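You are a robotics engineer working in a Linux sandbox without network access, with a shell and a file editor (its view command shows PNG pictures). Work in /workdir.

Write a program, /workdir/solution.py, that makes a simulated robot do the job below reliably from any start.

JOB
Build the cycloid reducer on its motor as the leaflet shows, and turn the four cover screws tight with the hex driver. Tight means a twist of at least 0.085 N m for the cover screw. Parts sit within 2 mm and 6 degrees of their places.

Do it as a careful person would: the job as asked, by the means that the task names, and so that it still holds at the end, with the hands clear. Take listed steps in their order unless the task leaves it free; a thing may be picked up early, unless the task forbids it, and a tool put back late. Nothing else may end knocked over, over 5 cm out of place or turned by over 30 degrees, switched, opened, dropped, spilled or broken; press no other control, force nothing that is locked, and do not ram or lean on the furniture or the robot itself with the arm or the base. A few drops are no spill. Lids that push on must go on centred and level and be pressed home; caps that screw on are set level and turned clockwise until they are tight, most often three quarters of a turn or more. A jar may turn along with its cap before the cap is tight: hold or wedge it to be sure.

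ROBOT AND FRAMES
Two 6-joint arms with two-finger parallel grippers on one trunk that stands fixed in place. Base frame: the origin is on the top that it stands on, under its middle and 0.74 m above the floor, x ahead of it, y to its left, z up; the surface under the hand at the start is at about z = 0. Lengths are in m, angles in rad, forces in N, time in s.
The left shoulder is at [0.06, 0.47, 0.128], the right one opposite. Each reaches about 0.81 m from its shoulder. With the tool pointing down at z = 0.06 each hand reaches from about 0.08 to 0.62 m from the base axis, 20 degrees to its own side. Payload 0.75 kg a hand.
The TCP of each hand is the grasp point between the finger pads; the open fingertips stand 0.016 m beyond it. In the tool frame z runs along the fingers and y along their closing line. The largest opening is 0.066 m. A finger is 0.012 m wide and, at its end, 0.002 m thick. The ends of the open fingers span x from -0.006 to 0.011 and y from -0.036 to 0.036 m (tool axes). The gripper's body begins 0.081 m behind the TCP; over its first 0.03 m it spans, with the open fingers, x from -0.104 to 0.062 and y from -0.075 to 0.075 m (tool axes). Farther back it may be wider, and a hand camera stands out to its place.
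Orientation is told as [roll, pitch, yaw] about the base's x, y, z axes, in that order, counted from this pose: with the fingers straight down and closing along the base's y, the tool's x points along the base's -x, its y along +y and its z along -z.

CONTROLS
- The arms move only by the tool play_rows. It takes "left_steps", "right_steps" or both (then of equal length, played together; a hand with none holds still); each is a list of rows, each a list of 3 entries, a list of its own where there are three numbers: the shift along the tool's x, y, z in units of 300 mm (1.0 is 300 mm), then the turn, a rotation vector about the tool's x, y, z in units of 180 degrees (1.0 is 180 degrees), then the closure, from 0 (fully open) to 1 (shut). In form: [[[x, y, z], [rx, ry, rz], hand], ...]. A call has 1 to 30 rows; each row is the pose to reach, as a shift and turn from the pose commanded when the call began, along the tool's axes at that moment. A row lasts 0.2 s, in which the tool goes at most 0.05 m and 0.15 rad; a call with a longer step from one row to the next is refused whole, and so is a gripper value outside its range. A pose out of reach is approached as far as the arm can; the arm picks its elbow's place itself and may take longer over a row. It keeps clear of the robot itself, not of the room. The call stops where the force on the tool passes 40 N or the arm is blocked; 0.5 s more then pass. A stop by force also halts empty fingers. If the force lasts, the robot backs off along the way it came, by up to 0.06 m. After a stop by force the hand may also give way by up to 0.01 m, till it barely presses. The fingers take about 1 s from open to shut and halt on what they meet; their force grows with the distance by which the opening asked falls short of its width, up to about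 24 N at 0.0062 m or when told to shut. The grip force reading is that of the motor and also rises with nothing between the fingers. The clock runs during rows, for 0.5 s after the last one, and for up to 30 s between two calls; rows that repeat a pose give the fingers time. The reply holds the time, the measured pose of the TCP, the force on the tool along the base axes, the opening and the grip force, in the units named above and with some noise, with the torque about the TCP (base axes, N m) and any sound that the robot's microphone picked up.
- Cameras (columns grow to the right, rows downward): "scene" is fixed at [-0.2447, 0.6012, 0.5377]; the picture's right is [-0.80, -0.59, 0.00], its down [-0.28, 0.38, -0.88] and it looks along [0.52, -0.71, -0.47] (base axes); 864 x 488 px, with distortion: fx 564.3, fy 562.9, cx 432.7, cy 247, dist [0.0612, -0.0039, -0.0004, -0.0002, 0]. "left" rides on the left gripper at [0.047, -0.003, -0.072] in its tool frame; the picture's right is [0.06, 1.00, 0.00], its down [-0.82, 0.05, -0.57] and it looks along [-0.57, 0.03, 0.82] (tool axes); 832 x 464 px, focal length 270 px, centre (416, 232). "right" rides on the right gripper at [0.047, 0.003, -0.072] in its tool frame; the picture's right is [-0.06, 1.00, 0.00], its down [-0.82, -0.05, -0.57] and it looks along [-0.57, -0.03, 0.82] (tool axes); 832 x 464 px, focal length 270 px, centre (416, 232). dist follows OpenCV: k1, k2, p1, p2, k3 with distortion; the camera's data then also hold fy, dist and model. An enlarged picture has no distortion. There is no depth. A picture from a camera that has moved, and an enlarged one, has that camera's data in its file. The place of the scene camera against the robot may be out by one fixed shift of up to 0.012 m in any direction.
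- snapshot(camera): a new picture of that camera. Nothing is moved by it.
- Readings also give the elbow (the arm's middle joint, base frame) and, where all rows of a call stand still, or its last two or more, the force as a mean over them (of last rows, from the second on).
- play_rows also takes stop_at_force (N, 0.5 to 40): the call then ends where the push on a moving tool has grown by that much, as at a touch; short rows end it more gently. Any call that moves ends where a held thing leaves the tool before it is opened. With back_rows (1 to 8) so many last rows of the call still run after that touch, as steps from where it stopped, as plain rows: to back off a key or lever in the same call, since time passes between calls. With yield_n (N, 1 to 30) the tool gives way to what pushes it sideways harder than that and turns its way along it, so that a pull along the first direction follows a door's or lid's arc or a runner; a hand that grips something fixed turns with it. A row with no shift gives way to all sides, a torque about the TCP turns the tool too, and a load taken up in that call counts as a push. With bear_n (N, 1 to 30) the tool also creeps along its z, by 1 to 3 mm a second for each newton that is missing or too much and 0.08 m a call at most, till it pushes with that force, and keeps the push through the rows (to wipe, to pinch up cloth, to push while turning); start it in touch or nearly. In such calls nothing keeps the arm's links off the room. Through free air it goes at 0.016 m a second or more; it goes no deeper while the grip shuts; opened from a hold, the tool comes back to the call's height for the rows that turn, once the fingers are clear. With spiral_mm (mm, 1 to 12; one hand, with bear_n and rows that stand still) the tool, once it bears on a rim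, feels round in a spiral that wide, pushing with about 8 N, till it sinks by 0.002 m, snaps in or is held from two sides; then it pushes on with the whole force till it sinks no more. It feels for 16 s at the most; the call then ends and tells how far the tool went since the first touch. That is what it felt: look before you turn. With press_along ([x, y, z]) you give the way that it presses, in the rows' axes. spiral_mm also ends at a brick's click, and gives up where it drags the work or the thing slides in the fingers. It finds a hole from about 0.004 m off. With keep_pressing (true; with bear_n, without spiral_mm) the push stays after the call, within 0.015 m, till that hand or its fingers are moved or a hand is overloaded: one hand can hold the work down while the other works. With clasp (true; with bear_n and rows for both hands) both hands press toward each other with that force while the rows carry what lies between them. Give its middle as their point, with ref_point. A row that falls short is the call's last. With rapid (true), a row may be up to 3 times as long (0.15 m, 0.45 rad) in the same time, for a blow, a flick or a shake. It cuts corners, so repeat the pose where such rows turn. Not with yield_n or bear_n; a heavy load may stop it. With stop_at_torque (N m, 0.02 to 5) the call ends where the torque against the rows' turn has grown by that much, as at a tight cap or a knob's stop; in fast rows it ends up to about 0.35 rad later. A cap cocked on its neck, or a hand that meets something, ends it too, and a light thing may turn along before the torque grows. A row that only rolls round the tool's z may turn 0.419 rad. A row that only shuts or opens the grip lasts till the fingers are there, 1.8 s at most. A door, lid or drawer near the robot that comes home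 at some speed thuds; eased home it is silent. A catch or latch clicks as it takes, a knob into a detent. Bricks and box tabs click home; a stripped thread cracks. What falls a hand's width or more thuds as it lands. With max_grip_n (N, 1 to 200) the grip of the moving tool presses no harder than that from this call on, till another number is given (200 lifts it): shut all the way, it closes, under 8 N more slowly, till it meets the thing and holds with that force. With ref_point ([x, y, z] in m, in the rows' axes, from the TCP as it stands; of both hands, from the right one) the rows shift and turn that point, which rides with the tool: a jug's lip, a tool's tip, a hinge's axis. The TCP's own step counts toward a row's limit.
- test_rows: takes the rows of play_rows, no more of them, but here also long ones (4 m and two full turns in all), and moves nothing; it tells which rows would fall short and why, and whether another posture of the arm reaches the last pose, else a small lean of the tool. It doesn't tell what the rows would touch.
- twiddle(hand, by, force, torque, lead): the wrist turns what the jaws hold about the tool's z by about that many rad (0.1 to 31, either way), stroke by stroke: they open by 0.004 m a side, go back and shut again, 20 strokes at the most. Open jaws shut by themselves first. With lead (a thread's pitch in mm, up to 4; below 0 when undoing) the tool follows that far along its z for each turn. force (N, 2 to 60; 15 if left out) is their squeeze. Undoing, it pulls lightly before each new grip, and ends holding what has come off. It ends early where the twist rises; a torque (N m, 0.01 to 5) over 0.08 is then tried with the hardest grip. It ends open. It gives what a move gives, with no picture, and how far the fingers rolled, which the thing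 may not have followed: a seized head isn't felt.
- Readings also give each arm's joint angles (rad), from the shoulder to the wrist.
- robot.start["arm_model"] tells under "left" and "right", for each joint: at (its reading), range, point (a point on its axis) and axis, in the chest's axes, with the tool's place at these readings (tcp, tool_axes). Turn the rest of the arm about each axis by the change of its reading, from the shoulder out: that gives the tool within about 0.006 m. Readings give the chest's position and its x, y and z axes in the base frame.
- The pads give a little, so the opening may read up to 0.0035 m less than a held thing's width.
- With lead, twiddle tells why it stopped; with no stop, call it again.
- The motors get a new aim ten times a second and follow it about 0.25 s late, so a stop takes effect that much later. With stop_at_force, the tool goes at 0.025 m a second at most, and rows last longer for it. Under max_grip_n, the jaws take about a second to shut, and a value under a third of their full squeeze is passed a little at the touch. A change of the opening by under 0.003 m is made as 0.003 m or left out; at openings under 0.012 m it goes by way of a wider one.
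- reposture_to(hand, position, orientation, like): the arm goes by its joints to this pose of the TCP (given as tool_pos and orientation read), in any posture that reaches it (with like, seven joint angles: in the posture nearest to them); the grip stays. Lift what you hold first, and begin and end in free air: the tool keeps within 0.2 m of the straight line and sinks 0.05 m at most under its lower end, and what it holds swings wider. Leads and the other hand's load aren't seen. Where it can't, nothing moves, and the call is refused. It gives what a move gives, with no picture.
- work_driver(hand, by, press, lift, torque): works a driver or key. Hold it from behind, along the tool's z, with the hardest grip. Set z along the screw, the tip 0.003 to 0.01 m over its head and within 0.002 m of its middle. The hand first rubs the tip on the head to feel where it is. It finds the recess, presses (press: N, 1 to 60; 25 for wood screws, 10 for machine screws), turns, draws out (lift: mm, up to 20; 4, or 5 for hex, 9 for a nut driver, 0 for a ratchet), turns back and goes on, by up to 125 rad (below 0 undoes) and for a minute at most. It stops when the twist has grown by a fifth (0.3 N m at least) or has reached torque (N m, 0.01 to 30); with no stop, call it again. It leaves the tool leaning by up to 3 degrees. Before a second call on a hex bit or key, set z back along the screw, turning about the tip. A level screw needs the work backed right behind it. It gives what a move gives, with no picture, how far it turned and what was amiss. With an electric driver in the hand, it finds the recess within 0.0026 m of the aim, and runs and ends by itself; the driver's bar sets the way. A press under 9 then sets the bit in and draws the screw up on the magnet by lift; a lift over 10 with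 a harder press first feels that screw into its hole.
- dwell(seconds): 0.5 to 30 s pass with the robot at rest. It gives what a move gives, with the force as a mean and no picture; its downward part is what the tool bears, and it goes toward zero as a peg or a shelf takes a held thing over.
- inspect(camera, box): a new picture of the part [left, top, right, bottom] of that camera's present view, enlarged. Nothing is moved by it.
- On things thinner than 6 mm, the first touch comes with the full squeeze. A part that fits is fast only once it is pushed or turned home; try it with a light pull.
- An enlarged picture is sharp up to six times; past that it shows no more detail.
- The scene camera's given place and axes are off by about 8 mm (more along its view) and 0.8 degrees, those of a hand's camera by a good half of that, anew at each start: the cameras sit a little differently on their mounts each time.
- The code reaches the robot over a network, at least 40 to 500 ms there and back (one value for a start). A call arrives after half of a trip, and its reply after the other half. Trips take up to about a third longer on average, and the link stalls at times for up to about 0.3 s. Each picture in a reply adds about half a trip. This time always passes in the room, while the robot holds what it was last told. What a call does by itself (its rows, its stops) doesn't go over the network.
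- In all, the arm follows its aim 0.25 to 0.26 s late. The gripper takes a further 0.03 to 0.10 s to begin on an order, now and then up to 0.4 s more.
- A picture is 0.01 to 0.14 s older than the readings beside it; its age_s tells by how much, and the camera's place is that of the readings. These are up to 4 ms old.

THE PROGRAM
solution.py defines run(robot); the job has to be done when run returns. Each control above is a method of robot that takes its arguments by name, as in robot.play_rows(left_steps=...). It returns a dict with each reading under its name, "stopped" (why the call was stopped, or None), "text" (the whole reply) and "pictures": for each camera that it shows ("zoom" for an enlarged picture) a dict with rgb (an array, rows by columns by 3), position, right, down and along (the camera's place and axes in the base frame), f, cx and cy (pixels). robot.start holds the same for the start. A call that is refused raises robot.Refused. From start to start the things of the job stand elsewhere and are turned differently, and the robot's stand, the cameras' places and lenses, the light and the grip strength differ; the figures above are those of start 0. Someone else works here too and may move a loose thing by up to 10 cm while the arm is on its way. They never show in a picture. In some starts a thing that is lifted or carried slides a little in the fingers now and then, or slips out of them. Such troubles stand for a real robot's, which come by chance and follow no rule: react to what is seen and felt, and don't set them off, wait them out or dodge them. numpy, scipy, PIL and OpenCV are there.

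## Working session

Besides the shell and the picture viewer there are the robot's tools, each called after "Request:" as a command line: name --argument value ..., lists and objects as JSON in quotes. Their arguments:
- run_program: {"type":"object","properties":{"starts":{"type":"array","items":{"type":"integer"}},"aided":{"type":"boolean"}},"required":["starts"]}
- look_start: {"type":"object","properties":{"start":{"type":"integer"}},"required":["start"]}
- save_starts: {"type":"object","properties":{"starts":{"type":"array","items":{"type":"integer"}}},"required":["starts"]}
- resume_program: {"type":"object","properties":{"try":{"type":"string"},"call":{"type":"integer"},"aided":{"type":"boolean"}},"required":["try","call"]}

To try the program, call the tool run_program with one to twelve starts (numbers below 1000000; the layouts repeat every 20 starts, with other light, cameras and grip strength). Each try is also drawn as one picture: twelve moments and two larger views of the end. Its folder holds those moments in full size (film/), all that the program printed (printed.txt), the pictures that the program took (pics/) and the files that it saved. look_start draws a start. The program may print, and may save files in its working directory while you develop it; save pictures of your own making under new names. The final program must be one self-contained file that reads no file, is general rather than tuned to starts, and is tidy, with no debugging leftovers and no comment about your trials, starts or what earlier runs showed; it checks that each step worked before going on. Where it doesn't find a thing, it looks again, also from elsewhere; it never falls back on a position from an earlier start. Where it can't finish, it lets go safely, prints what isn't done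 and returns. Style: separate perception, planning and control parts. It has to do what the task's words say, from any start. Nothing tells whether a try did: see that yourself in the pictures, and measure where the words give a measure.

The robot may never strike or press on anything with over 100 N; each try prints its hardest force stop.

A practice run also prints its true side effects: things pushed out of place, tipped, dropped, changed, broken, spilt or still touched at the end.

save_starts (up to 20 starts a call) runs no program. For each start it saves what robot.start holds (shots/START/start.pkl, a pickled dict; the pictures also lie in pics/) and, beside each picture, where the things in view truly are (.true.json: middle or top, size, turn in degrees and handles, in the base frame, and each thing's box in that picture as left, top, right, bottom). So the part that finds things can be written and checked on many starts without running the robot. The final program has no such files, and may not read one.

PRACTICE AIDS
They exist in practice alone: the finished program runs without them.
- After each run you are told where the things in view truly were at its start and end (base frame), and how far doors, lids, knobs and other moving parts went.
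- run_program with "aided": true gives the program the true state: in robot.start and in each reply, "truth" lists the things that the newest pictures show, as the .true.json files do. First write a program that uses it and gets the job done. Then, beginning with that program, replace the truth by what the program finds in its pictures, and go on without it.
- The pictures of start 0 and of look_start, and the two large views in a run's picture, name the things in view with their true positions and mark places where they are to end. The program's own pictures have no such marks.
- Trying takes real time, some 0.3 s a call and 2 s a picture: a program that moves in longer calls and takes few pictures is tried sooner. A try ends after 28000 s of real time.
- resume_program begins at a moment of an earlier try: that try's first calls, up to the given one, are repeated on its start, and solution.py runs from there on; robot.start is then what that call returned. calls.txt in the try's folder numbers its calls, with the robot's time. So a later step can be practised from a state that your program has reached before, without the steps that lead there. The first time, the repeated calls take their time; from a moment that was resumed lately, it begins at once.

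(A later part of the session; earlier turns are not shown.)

```bash
cd /workdir && ls && wc -l src/*.py && cat build.py
```

```text
__pycache__
an1.py
ba0.py
build.py
dev.py
devlib.py
dv.py
ex.py
exp.py
g2.py
g3.py
g4.py
g5.py
g6.py
g7.py
g_finger.py
g_finger2.py
g_motor.py
geo.py
l1.py
l2.py
l3.py
montage.py
pics
runs
s1.py
s2.py
s3.py
s4.py
s5.py
s6.py
shots
sol.py
solution.py
src
start0
t1.py
t2.py
t3.py
t4.py
t5.py
t6.py
t7.py
t8.py
u1.py
u10.py
u11.py
u12.py
u13.py
u14.py
u15.py
u16.py
u17.py
u18.py
u19.py
u2.py
u3.py
u4.py
u5.py
u6.py
u7.py
u8.py
u9.py
v
   118 src/a_math.py
   253 src/b_vision.py
   144 src/c1_parts.py
   161 src/c2_spot.py
    68 src/c3_fit.py
    75 src/d_chain.py
    46 src/d_chain2.py
   123 src/e1_plan.py
   120 src/e2_scene.py
   205 src/e3_grasp.py
    52 src/e4_drive.py
   164 src/f_arm.py
   150 src/g_cell.py
   139 src/h_fit.py
   131 src/i_drive.py
    85 src/z_run.py
  2034 total
import glob,sys
src=''.join(open(f).read() for f in sorted(glob.glob('/workdir/src/*.py')))
open('/workdir/sol.py','w').write(src.rstrip()+'\n')
```

```bash
cd /workdir && cat src/f_arm.py src/h_fit.py
```

```text
# ======================================================================================
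# Control: one arm with its hand and camera
# ======================================================================================


class Trouble(Exception):
    """A step did not go as planned."""


class Stopped(Trouble):
    """The robot ended a move early."""


class Arm:
    """Moves one arm.  Poses are those of the real fingers; aim is the pose last commanded, as it is read.

    load is the thing in the fingers and held its pose in the hand's frame.
    """

    def __init__(self, robot, side):
        self.robot, self.side, self.chain = robot, side, Chain(side)
        self.note(robot.start)
        self.aim, self.sought, self.aim_known = self.chain.command(self.angles), self.angles, False
        self.closure, self.trim = 0.0, np.zeros(6)
        self.lens = View(robot.start["pictures"][side])
        self.mount = self.given_mount = inverse(self.reading) @ self.lens.camera
        self.load, self.held, self.parked = None, None, False

    def note(self, reply):
        turn = Rotation.from_euler("xyz", reply[self.side + "_orientation"]).as_matrix() @ FINGERS_DOWN
        self.opening = reply[self.side + "_grip_width"]
        self.angles = np.delete(reply[self.side + "_joint angles"], 2)
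        self.read(pose(reply[self.side + "_tool_pos"], turn))
        return reply

    def read(self, reading):
        angles = self.chain.angles(reading)
        self.reading, self.angles = reading, self.angles if angles is None else angles

    @property
    def hand(self):
        return self.chain.true_hand(self.angles)

    def posture(self, hand):
        angles = self.chain.reach(hand)
        if angles is None:
            raise Trouble("a pose is beyond the %s arm's reach" % self.side)
        return angles

    def play(self, aims, **options):
        """Commands these poses, in rows that are short enough."""
        rows = []
        for last, aim in zip([self.aim] + aims, aims):
            step = difference(aim, last)
            count = math.ceil(max(norm(step[:3]) / 0.048, norm(step[3:]) / 0.145, 1))
            rows += [between(last, aim, (k + 1) / count) for k in range(count)]
        while rows:
            twists = []
            while rows and len(twists) < 30 and (not twists or norm(twists[-1][3:]) < 2.6):
                last = rows.pop(0)
                twists.append(pose_twist(inverse(self.aim) @ last))
            steps = [[(twist[:3] / 0.3).tolist(), (twist[3:] / math.pi).tolist(), self.closure] for twist in twists]
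            reply = self.note(self.robot.play_rows(**{self.side + "_steps": steps}, **options))
            self.aim = last
            if reply["stopped"] or "out of reach" in reply["text"]:
                self.aim = self.reading if "now the measured" in reply["text"] else self.chain.command(self.angles)
                self.sought, self.aim_known = self.angles, False
                raise Stopped(reply["stopped"] or "the %s arm fell short" % self.side)

    def move(self, postures, press=0.0, point=(0, 0, 0), **options):
        """Goes through these joint angles row by row, making up for the joints' sag and friction."""
        aims = [self.chain.command(angles, np.clip((angles - earlier) / 0.002, -1, 1), force, point)
                for angles, earlier, force in zip(postures, [self.sought] * 3 + postures, press * np.ones(len(postures)))]
        self.sought, self.parked = postures[-1], False
        self.play([pose(aim[:3, 3] + self.trim[:3], rot(self.trim[3:]) @ aim[:3, :3]) for aim in aims], **options)

    def renew_aim(self):
        """Orders the present pose outright, so that the commanded pose is known."""
        aim = self.chain.command(self.angles)
        turn = Rotation.from_matrix(aim[:3, :3] @ FINGERS_DOWN).as_euler("xyz")
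        self.note(self.robot.reposture_to(hand=self.side, position=aim[:3, 3].tolist(), orientation=turn.tolist(),
                                          like=np.insert(self.angles, 2, 0).tolist()))
        self.aim, self.aim_known = aim, True

    def travel(self, obstacles, goal):
        """Goes to these joint angles round the obstacles."""
        if not self.aim_known:
            self.renew_aim()
        load = apply(self.held, self.load.kind.points) if self.load else None
        corners = plan_route(obstacles, self.chain, self.angles, goal, self.opening, load)
        if corners is None:
            raise Trouble("no clear way for the %s arm" % self.side)
        postures = [self.angles]
        for corner in corners:
            postures += row_steps(self.chain, postures[-1], corner) + [corner]
        self.sought, self.trim = self.angles, np.zeros(6)
        self.move(postures)

    def glide(self, hand, step=0.008, **options):
        """Goes straight to a pose, by at most this shift a row."""
        start = self.chain.true_hand(self.sought)
        way = difference(hand, start)
        count = math.ceil(max(norm(way[:3]) / step, norm(way[3:]) / 0.1, 1) - 1e-6)
        self.move([self.posture(between(start, hand, (k + 1) / count)) for k in range(count)], **options)

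    def rise(self, height):
        """Goes straight up, and toward the shoulder where the arm is too short for that."""
        self.glide(self.chain.true_hand(raised(self.chain, self.sought, height)))

    def sink(self, hand, height):
        """Comes down to this height over a pose by stages, and at each makes up for what the joints are off."""
        for extra, gain in ((0.009, 0.8), (0.004, 0.5), (0.0, 0.35)):
            goal = shifted(hand, (height + extra) * UP)
            self.sought = self.angles
            self.glide(goal, 0.003)
            self.trim += gain * difference(goal, self.hand)

    def lower(self, hand, beyond):
        """Goes down to a pose and a little beyond, or till it meets something; gives the height that is left."""
        height = self.chain.true_hand(self.sought)[2, 3] - hand[2, 3]
        while True:
            height = max(height - 0.004, -beyond)
            self.glide(shifted(hand, height * UP), 0.0015)
            left = self.hand[2, 3] - hand[2, 3]
            if height == -beyond or left - height > 0.0035:
                return left

    def wiggle(self, centre, radius, twist):
        """Circles about the pose sought and twists about the vertical through a point, keeping its push."""
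        hand = self.chain.true_hand(self.sought)
        sizes, angles = np.r_[np.linspace(0.2, 1, 8), np.ones(8), np.linspace(1, 0, 8)], np.arange(24) * 0.8
        self.move([self.posture(shifted(turned(hand, centre, size * twist * math.sin(0.6 * angle) * UP),
                                        size * radius * level(angle))) for size, angle in zip(sizes, angles)])

    def grip(self, opening):
        closure = float(np.clip(1 - opening / FULL_OPENING, 0, 1))
        if closure != self.closure:
            self.closure = closure
            self.play([self.aim])

    def picture(self, box):
        view = View(self.robot.inspect(camera=self.side, box=[float(edge) for edge in box])["pictures"]["zoom"])
        self.read(view.camera @ inverse(self.given_mount))
        view.camera = self.hand @ self.mount
        block_fingers(view, self.hand, self.opening)
        return view

    def look(self, point, radius):
        """An enlarged picture of what lies within radius of this point."""
        local = apply(inverse(self.hand @ self.mount), point)
        size = np.array([self.lens.width, self.lens.height])
        half = size / 2 / np.clip(size[1] / 2 * local[2] ** 2 / norm(local) / radius / self.lens.f, 1, 6)
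        middle = np.clip(self.lens.pixels(local), half, size - half)
        return self.picture([*(middle - half), *(middle + half)])

    def find_mount(self):
        """Finds the camera's seat on the hand from where it sees the open fingertips."""
        view = self.picture([187, 20, 645, 275.4])
        fit = fit_fingers(view, self.hand, self.opening)
        if fit.share > 0.8:
            self.mount = inverse(fit.pose) @ view.camera
        return fit.share > 0.8


# ======================================================================================
# Control: taking, setting down and fitting
# ======================================================================================


class Fitter:
    """Moves things with the fingers."""

    def __init__(self, cell, scout):
        self.cell, self.scene, self.scout = cell, cell.scene, scout

    def take(self, arm, thing, grasp):
        kind, opening = thing.kind, grasp.width + PLAY
        clear = apply(thing.pose, kind.points)[:, 2].max() - apply(thing.pose @ grasp.hand, TIP_CORNERS)[:, 2].min() + 0.003
        hover = max(HOVER, clear + 0.014)
        arm.grip(opening)
        self.cell.go(arm, arm.posture(shifted(thing.pose @ grasp.hand, hover * UP)))
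        fit = fit_resting(arm.look(thing.middle, kind.size + 0.008), kind, thing.pose, 0.005)
        if fit.share < 0.5:
            raise Trouble("the %s is not under the fingers" % kind.name)
        thing.pose = fit.pose
        hand = thing.pose @ grasp.hand
        arm.sink(hand, clear)
        if arm.lower(hand, 0.001 if kind is SCREW else 0.0) > 0.004:
            raise Trouble("the fingers met something above the %s" % kind.name)
        held = inverse(arm.hand) @ thing.pose
        arm.grip(0)
        if not -0.0035 < arm.opening - grasp.width < 0.0025:
            raise Trouble("the fingers missed the %s" % kind.name)
        arm.load, arm.held = thing, shifted(held, (0, inverse(grasp.hand)[1, 3] - held[1, 3], 0))
        arm.rise(hover)

    def release(self, arm):
        """Eases the push, lets the load go where it is, and draws back."""
        sought = arm.chain.true_hand(arm.sought)
        arm.glide(shifted(sought, max(arm.hand[2, 3] - sought[2, 3] - 0.0007, 0) * UP))
        thing, arm.load = arm.load, None
        thing.pose = arm.hand @ arm.held
        arm.grip(arm.opening + PLAY)
        tips = apply(arm.hand, TIP_CORNERS)[:, 2].min()
        arm.rise(max(HOVER, apply(thing.pose, thing.kind.points)[:, 2].max() - tips + 0.015))

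    def set_down(self, arm, target):
        """Sets the load down on the bench in this pose."""
        thing, hand = arm.load, target @ inverse(arm.held)
        self.cell.go(arm, arm.posture(shifted(hand, HOVER * UP)))
        arm.sink(hand, 0.006)
        arm.lower(hand, 0.003)
        self.release(arm)
        thing.pose = target

    def insert(self, arm, find_target, entry, slack):
        """Lowers the load into a seat, trying round about where it does not go in; gives the seat's pose."""
        kind = arm.load.kind
        for miss in MISSES:
            self.scout.check_hold(arm)
            target = find_target()
            hand = turned(shifted(target, MM * miss * (1, 1, 0)), target[:3, 3], 2 * DEG * miss[2] * UP) @ inverse(arm.held)
            arm.sink(hand, entry + 0.003)
            left = arm.lower(hand, 0.003)
            for _ in range(2):
                before = left
                if left > slack:
                    arm.wiggle(target[:3, 3], 0.0012, 3 * DEG if kind.period else 0)
                    left = arm.hand[2, 3] - hand[2, 3]
                if before - left > 0.0015:
                    left = arm.lower(hand, 0.003)
                if left < slack:
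                    return target
                if before - left < 0.0015:
                    break
            arm.glide(shifted(hand, (entry + CLEAR) * UP))
        raise Trouble("the %s does not go in" % kind.name)

    def press_home(self, thing, seat):
        """Pushes a ring down its shaft with both fingertips, harder till it goes no farther."""
        plan = self.cell.planner(thing).press(seat)
        if plan.arm is None:
            raise Trouble("no arm can press the %s" % thing.kind.name)
        arm, left = plan.arm, thing.pose[2, 3] - seat[2, 3]
        self.cell.go(arm, arm.posture(shifted(plan.target @ plan.grasp.hand, (left + HOVER) * UP)))
        arm.grip(plan.grasp.width)
        seen = fit_seated(arm.look(thing.middle, 0.03), thing.kind, seat, [left], 0.002)
        hand = pose([*seen.pose[:2, 3], seat[2, 3]], plan.target[:3, :3]) @ plan.grasp.hand
        arm.sink(hand, left + 0.004)
        left, force = arm.lower(hand, 0), 4
        with contextlib.suppress(Stopped):
            while force <= 32:
                arm.glide(shifted(hand, max(left - 0.004, -0.001) * UP), 0.001, press=force, point=TIP_CORNERS.mean(0))
                before, left = left, arm.hand[2, 3] - hand[2, 3]
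                force += 4 if before - left < 0.002 else 0
        arm.glide(shifted(hand, (left + HOVER) * UP), 0.005)
        return arm

    def check_seat(self, arm, thing, seat, heights):
        """Measures a part that was let go over its seat; gives how far it stands above it."""
        fit = fit_seated(arm.look(apply(seat, thing.kind.middle), thing.kind.size + 0.012), thing.kind, seat, heights)
        if fit.share < 0.4 or angle_between(fit.pose[:3, 2], seat[:3, 2]) > 5 * DEG:
            raise Trouble("the %s is not on its seat" % thing.kind.name)
        thing.pose = fit.pose
        return fit.pose[2, 3] - seat[2, 3]

    def fetch(self, seat):
        """Takes up a part for this seat, by way of better places on the bench if need be; gives its target."""
        motor = self.scene.fixtures["motor"]
        target, rise = shifted(motor @ seat.pose, seat.drop * UP), seat.entry + CLEAR
        plans = [(self.cell.planner(thing).direct(target, rise), thing) for thing in self.scene.loose(seat.kind)]
        plan, thing = min(plans, key=lambda pair: (not pair[1].on_motor, pair[0].cost))
        for _ in range(4):
            arms = sorted(self.cell.arms, key=lambda arm: (arm is not plan.arm, norm(arm.chain.shoulder - thing.middle)))
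            self.scout.observe(arms, thing)
            plan, final = self.cell.planner(thing).plan(target, rise)
            if plan.arm is None:
                break
            self.take(plan.arm, thing, plan.grasp)
            if final:
                self.scout.check_hold(plan.arm)
                self.cell.go(plan.arm, plan.arm.posture(shifted(plan.target, rise * UP) @ inverse(plan.arm.held)))
                return plan.arm, inverse(motor) @ plan.target
            self.set_down(plan.arm, plan.target)
        raise Trouble("no way to bring the %s to its seat" % seat.kind.name)

    def fit(self, seat):
        """Brings a part to its seat and makes sure that it is home."""
        arm, place = self.fetch(seat)
        thing = arm.load
        target = self.insert(arm, lambda: self.scout.sight(arm, place)[1], seat.entry, seat.slack)
        self.release(arm)
        home = shifted(target, -seat.drop * UP)
        height = self.check_seat(arm, thing, home, np.arange(0, seat.drop + 0.005, 0.002))
        for _ in range(3):
            if seat.kind is BEARING and height > 0.001:
                height = self.check_seat(self.press_home(thing, home), thing, home, np.arange(0, height + 0.002, 0.002))
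        if height > 0.0015:
            raise Trouble("the %s stands %.0f mm above its seat" % (seat.kind.name, height / MM))
        twist = heading((inverse(home) @ thing.pose)[:3, 0]) if seat.kind.period else 0.0
        thing.pose, thing.seated = self.scene.fixtures["motor"] @ seat.pose @ pose(rotation=rot_z(twist)), True
```

```bash
cd /workdir && cat src/a_math.py src/b_vision.py
```

```text
import collections
import contextlib
import functools
import math

import cv2
import numpy as np
from scipy.ndimage import gaussian_filter1d
from scipy.spatial.transform import Rotation

# ======================================================================================
# Geometry.  A pose is a 4 x 4 matrix; lengths are in m and angles in rad.
# ======================================================================================

MM = 0.001
DEG = math.pi / 180
UP = np.array([0.0, 0.0, 1.0])
FINGERS_DOWN = np.diag([-1.0, 1.0, -1.0])
PAD = np.array([3.0, 0, 14.0]) * MM
HANDLE_PAD = np.array([2.0, 0, 4.0]) * MM
YAWS = np.arange(24) * 15 * DEG


def rot(vector):
    return cv2.Rodrigues(np.asarray(vector, float))[0]


def rot_vector(matrix):
    return Rotation.from_matrix(matrix).as_rotvec()


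def rot_y(angle):
    c, s = math.cos(angle), math.sin(angle)
    return np.array([[c, 0, s], [0, 1, 0], [-s, 0, c]])


def rot_z(angle):
    c, s = math.cos(angle), math.sin(angle)
    return np.array([[c, -s, 0], [s, c, 0], [0, 0, 1]])


def pose(position=(0, 0, 0), rotation=None):
    matrix = np.eye(4)
    matrix[:3, 3] = position
    if rotation is not None:
        matrix[:3, :3] = rotation
    return matrix


def inverse(matrix):
    return pose(-matrix[:3, :3].T @ matrix[:3, 3], matrix[:3, :3].T)


def apply(matrix, points):
    return np.asarray(points, float) @ matrix[:3, :3].T + matrix[:3, 3]


def shifted(matrix, shift):
    return pose(matrix[:3, 3] + shift, matrix[:3, :3])


def turned(matrix, centre, turn):
    """The pose turned about a point by a rotation vector."""
    return pose(centre - rot(turn) @ centre, rot(turn)) @ matrix


def twist_pose(twist):
    return pose(twist[:3], rot(twist[3:]))


def pose_twist(matrix):
    return np.r_[matrix[:3, 3], rot_vector(matrix[:3, :3])]


def difference(goal, start):
    """Shift and turn from one pose to another, along the axes of the frame they are given in."""
    return np.r_[goal[:3, 3] - start[:3, 3], rot_vector(goal[:3, :3] @ start[:3, :3].T)]


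def between(start, goal, share):
    step = difference(goal, start) * share
    return pose(start[:3, 3] + step[:3], rot(step[3:]) @ start[:3, :3])


def norm(vector):
    return float(np.linalg.norm(vector))


def unit(vector):
    return np.asarray(vector, float) / max(norm(vector), 1e-12)


def wrap(angle, period=2 * math.pi):
    return (angle + period / 2) % period - period / 2


def heading(vector):
    return math.atan2(vector[1], vector[0])


def level(angle):
    return np.array([math.cos(angle), math.sin(angle), 0.0])


def angle_between(a, b):
    return math.atan2(norm(np.cross(a, b)), float(np.dot(a, b)))


def turn_onto(a, b):
    """The smallest rotation that takes direction a to direction b."""
    return rot(unit(np.cross(a, b)) * angle_between(a, b))


def hand_rotation(yaw, pitch=0.0):
    """Fingers down, leaning by pitch about their closing line, then turned by yaw."""
    return rot_z(yaw) @ rot_y(pitch) @ FINGERS_DOWN


# ======================================================================================
# Perception: pictures, edge models and their fit
# ======================================================================================


class View:
    """One picture, with the pose of its camera (x right, y down, z along the view)."""

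    def __init__(self, picture):
        self.rgb = picture["rgb"]
        self.height, self.width = self.rgb.shape[:2]
        self.f = float(picture["f"])
        self.middle = np.array([picture["cx"], picture["cy"]], float)
        left, _, right = np.linalg.svd(np.column_stack([picture[k] for k in ("right", "down", "along")]))
        self.camera = pose(picture["position"], left @ right)
        self.blocked = np.zeros((self.height, self.width), np.uint8)
        self._blurred = {}

    def pixels(self, in_camera):
        return self.middle + self.f * in_camera[..., :2] / np.maximum(in_camera[..., 2:], 1e-4)

    def project(self, points):
        return self.pixels(apply(inverse(self.camera), points))

    def ray(self, pixels):
        flat = (np.asarray(pixels, float) - self.middle) / self.f
        return np.concatenate([flat, np.ones_like(flat[..., :1])], -1) @ self.camera[:3, :3].T

    def on_level(self, pixels, height):
        """Where the rays through pixels meet the level plane at this height."""
        ray, eye = self.ray(pixels), self.camera[:3, 3]
        return eye + ray * (height - eye[2]) / np.minimum(ray[..., 2:], -1e-3)

    def shows(self, pixels, margin=3):
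        x, y = np.atleast_2d(pixels).T
        inside = (x > margin) & (x < self.width - margin) & (y > margin) & (y < self.height - margin)
        inside[inside] = self.blocked[y[inside].astype(int), x[inside].astype(int)] == 0
        return inside

    def block(self, pixels, grow=0):
        """Leaves the convex hull of these pixels out of all fits."""
        hull = cv2.convexHull(np.clip(pixels, -2e4, 2e4).astype(np.int32))
        cv2.fillConvexPoly(self.blocked, hull, 1)
        if grow >= 1:
            cv2.polylines(self.blocked, [hull], True, 1, int(2 * grow))

    def colours(self):
        return colour_masks(self)

    def blurred(self, sigma):
        key = round(2 * math.log2(sigma))
        if key not in self._blurred:
            tone = np.sqrt(self.rgb.astype(np.float32) + 12) * 22
            self._blurred[key] = cv2.GaussianBlur(tone, (0, 0), 2 ** (key / 2))
        return self._blurred[key]

    def sample(self, pixels, sigma=0.7):
        at = (pixels - 0.5).astype(np.float32)
        return cv2.remap(self.blurred(sigma), at[..., 0], at[..., 1], cv2.INTER_LINEAR, borderMode=cv2.BORDER_REPLICATE)


class Shape:
    """The edges of a thing in its own frame, and upright cylinders that may hide them.  Given in mm."""

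    def __init__(self, spacing=1.0):
        self.spacing = spacing
        self.points, self.tangents = np.zeros((0, 3)), np.zeros((0, 3))
        self.walls, self.solids = [], []

    def path(self, corners):
        corners = np.asarray(corners, float)
        run = np.r_[0, np.cumsum(np.linalg.norm(np.diff(corners, axis=0), axis=1))]
        count = max(2, round(run[-1] / self.spacing))
        at = (np.arange(count) + 0.5) * run[-1] / count
        points, ahead, behind = (np.column_stack([np.interp(at + step, run, c) for c in corners.T])
                                 for step in (0, 0.2, -0.2))
        self.points = np.vstack([self.points, points * MM])
        self.tangents = np.vstack([self.tangents, (ahead - behind) / 0.4])
        return self

    def ring(self, radius, z, at=(0, 0), arc=(0, 2 * math.pi)):
        angles = np.linspace(*arc, 121)
        return self.path(np.column_stack([at[0] + radius * np.cos(angles), at[1] + radius * np.sin(angles),
                                          np.full(121, z)]))

    def solid(self, radius, low, high, at=(0, 0)):
        self.solids.append(np.array([*at, radius, low, high]) * MM)
        return self

    def cylinder(self, radius, low, high, at=(0, 0)):
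        self.walls.append(np.array([*at, radius, low, high]) * MM)
        return self.solid(radius, low, high, at)

    def add(self, other, placement):
        """Takes in another shape that stands upright at this pose."""
        self.points = np.vstack([self.points, apply(placement, other.points)])
        self.tangents = np.vstack([self.tangents, other.tangents @ placement[:3, :3].T])
        for mine, theirs in ((self.walls, other.walls), (self.solids, other.solids)):
            for x, y, radius, low, high in theirs:
                foot = apply(placement, [x, y, low])
                mine.append(np.array([foot[0], foot[1], radius, foot[2], foot[2] + high - low]))
        return self

    def hides(self, points, eye):
        if not self.solids or not len(points):
            return np.zeros(len(points), bool)
        x, y, radius, low, high = np.array(self.solids).T[:, :, None]
        slack = 0.1 * MM
        way = eye - points
        rise = np.where(np.abs(way[:, 2]) < 1e-9, 1e-9, way[:, 2])
        a, b = (low + slack - points[:, 2]) / rise, (high - slack - points[:, 2]) / rise
        enter, leave = np.maximum(np.minimum(a, b), 0), np.minimum(np.maximum(a, b), 1)
        dx, dy = points[:, 0] - x, points[:, 1] - y
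        nearest = -(dx * way[:, 0] + dy * way[:, 1]) / (way[:, 0] ** 2 + way[:, 1] ** 2 + 1e-12)
        nearest = np.minimum(np.maximum(nearest, enter), leave)
        gap = np.hypot(dx + nearest * way[:, 0], dy + nearest * way[:, 1])
        return ((leave > enter) & (gap < radius - slack)).any(0)

    def edges(self, eye):
        """Points and tangents of the edges and outlines that an eye at this place can see."""
        points, tangents = [self.points], [self.tangents]
        for x, y, radius, low, high in self.walls:
            way = eye[:2] - (x, y)
            if norm(way) > 1.5 * radius:
                heights = np.arange(low + 0.7 * MM, high - 0.4 * MM, self.spacing * MM)
                for side in (-1, 1):
                    rim = (x, y, 0) + radius * level(heading(way) + side * math.acos(radius / norm(way)))
                    points.append(rim + heights[:, None] * UP)
                    tangents.append(np.tile(UP, (len(heights), 1)))
        points, tangents = np.vstack(points), np.vstack(tangents)
        seen = ~self.hides(points, eye)
        return points[seen], tangents[seen]


def visible_edges(view, shape, placement):
    """The shape's edge points that the view shows, with their pixels and normals."""
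    local = inverse(view.camera) @ placement
    points, tangents = shape.edges(inverse(local)[:3, 3])
    pixels = view.pixels(apply(local, points))
    seen = view.shows(pixels) & (apply(local, points)[:, 2] > 0.02)
    points, pixels = points[seen], pixels[seen]
    along = view.pixels(apply(local, points + 0.1 * MM * tangents[seen])) - pixels
    along /= np.linalg.norm(along, axis=1, keepdims=True) + 1e-12
    return points, pixels, along[:, ::-1] * (-1, 1)


def nearest_edges(view, pixels, normals, reach):
    """For each pixel, how far along its normal the likeliest edge lies (nan where there is none)."""
    step = max(0.7, reach / 5)
    offsets = np.arange(-7, 8) * step
    line = pixels[:, None] + offsets[:, None] * normals[:, None]
    along = (normals[:, ::-1] * (-1.5, 1.5))[:, None]
    profile = sum(view.sample(line + k * along, step) for k in (-1, 0, 1)) / 3
    slope = np.linalg.norm(profile[:, 2:] - profile[:, :-2], axis=2)
    before, here, after = slope[:, :-2], slope[:, 1:-1], slope[:, 2:]
    offsets = offsets[2:-2]
    peak = (here >= before) & (here > after) & (here > 5)
    merit = peak * np.sqrt(here) * np.exp(-(offsets / reach) ** 2)
    pick = np.arange(len(pixels)), merit.argmax(1)
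    fine = 0.5 * (before[pick] - after[pick]) / np.minimum(before[pick] - 2 * here[pick] + after[pick], -1e-6)
    return np.where(merit[pick] > 0, offsets[pick[1]] + step * fine, np.nan)


class Fit:
    """A fitted pose, the share of its edges that were found, and the information in it (own frame)."""

    def __init__(self, placement, share=0.0, count=0, information=None):
        self.pose, self.share, self.count = placement, share, count
        self.information = np.zeros((6, 6)) if information is None else information


def fit_edges(views, shape, start, spread, reaches=(2.0, 1.4, 1.0, 0.7, 0.5, 0.35, 0.3), frame=None):
    """Moves the shape from start till its edges lie on those in the views.

    spread tells how far it may shift along, and turn about, the axes of a frame (by default those of the base);
    reaches are the distances (mm) over which the edges are sought, round by round.
    """
    placement, local = start, inverse(pose(start[:3, 3]) if frame is None else frame) @ start
    turn = local[:3, :3]
    scaled = np.block([[turn, np.cross(local[:3, 3], turn.T).T], [0 * turn, turn]]) / np.array(spread)[:, None]
    stiffness = scaled.T @ scaled
    for reach in reaches:
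        rows, gaps, noises, count = [], [], [], 0
        for view in views:
            points, pixels, normals = visible_edges(view, shape, placement)
            if not len(points):
                continue
            local = inverse(view.camera) @ placement
            in_camera = apply(local, points)
            per_mm = view.f * MM / np.median(in_camera[:, 2])
            found = nearest_edges(view, pixels, normals, max(reach * per_mm, 1.6))
            slant = -(normals * in_camera[:, :2]).sum(1) / in_camera[:, 2]
            pull = (np.column_stack([normals, slant]) * view.f / in_camera[:, 2:]) @ local[:3, :3]
            keep = ~np.isnan(found)
            rows.append(np.hstack([pull, np.cross(points, pull)])[keep])
            gaps.append(found[keep])
            noises.append(np.full(keep.sum(), max(reach * per_mm / 3.5, 0.45)))
            count += len(points)
        if sum(map(len, gaps)) < 10:
            return Fit(placement)
        noise = np.concatenate(noises)
        rows, gaps = np.vstack(rows) / noise[:, None], np.concatenate(gaps) / noise
        strayed, step = pose_twist(inverse(start) @ placement), np.zeros(6)
        for width in (3.0, 2.0, 1.5, 1.0, 1.0, 1.0):
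            weight = 0.15 / (1 + ((gaps - rows @ step) / width) ** 2)
            information = rows.T @ (rows * weight[:, None])
            step = np.linalg.solve(information + stiffness, rows.T @ (weight * gaps) - stiffness @ strayed)
        placement = placement @ twist_pose(step)
    return Fit(placement, float((np.abs(gaps - rows @ step) < 1.6).sum() / count), count, information)


def search_edges(view, shape, guesses, reach, grain, keep, level):
    """The best few poses among the guesses, each slid across the view by up to reach."""
    eye = view.camera[:3, 3]
    depth = apply(inverse(view.camera), guesses[0][:3, 3])[2]
    shrink = max(1.0, grain * view.f / depth)
    size = round(view.width / shrink), round(view.height / shrink)
    small = cv2.resize(view.blurred(0.7), size, interpolation=cv2.INTER_AREA)
    gx, gy = (cv2.Sobel(small, cv2.CV_32F, *order) / 4 for order in ((1, 0), (0, 1)))
    free = cv2.resize(view.blocked, size, interpolation=cv2.INTER_NEAREST) == 0
    slope = np.sqrt((gx * gx + gy * gy).sum(2))
    strength = slope / (slope + 12) * free
    doubled = np.arctan2(2 * (gx * gy).sum(2), (gx * gx - gy * gy).sum(2))
    span = max(1, round(reach * view.f / depth / shrink))
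    maps = [np.pad(cv2.GaussianBlur(strength * np.cos(doubled - k * math.pi / 4), (0, 0), 0.7), span)
            for k in range(8)]
    results = []
    for guess in guesses:
        _, pixels, normals = visible_edges(view, shape, guess)
        stride = max(1, len(pixels) // 400)
        cells = (pixels[::stride] * size / (view.width, view.height)).astype(int)
        kinds = np.round(np.arctan2(normals[::stride, 1], normals[::stride, 0]) / (math.pi / 8)).astype(int) % 8
        score = np.zeros((2 * span + 1, 2 * span + 1), np.float32)
        for (x, y), kind in zip(cells, kinds):
            score += maps[kind][y:y + 2 * span + 1, x:x + 2 * span + 1]
        for _ in range(2):
            y, x = np.unravel_index(score.argmax(), score.shape)
            old = view.project(guess[:3, 3])
            new = old + (np.array([x, y]) - span) * shrink
            place = view.on_level(new, guess[2, 3]) if level else eye + unit(view.ray(new)) * norm(guess[:3, 3] - eye)
            results.append((score[y, x] / (len(cells) + 20), pose(place, guess[:3, :3])))
            score[max(0, y - 2):y + 3, max(0, x - 2):x + 3] = -np.inf
    return [placement for _, placement in sorted(results, key=lambda item: -item[0])[:keep]]


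def locate(view, shape, guesses, reach, spread, grain=1.0 * MM, keep=3, frame=None, level=False):
    """Searches round the guesses, at their height if level is set, and returns the best fit."""
    starts = search_edges(view, shape, guesses, reach, grain, keep, level)
    reaches = np.geomspace(2.5 * grain / MM, 0.3, 8)
    return max((fit_edges([view], shape, start, spread, reaches, frame) for start in starts), key=lambda fit: fit.share)
```

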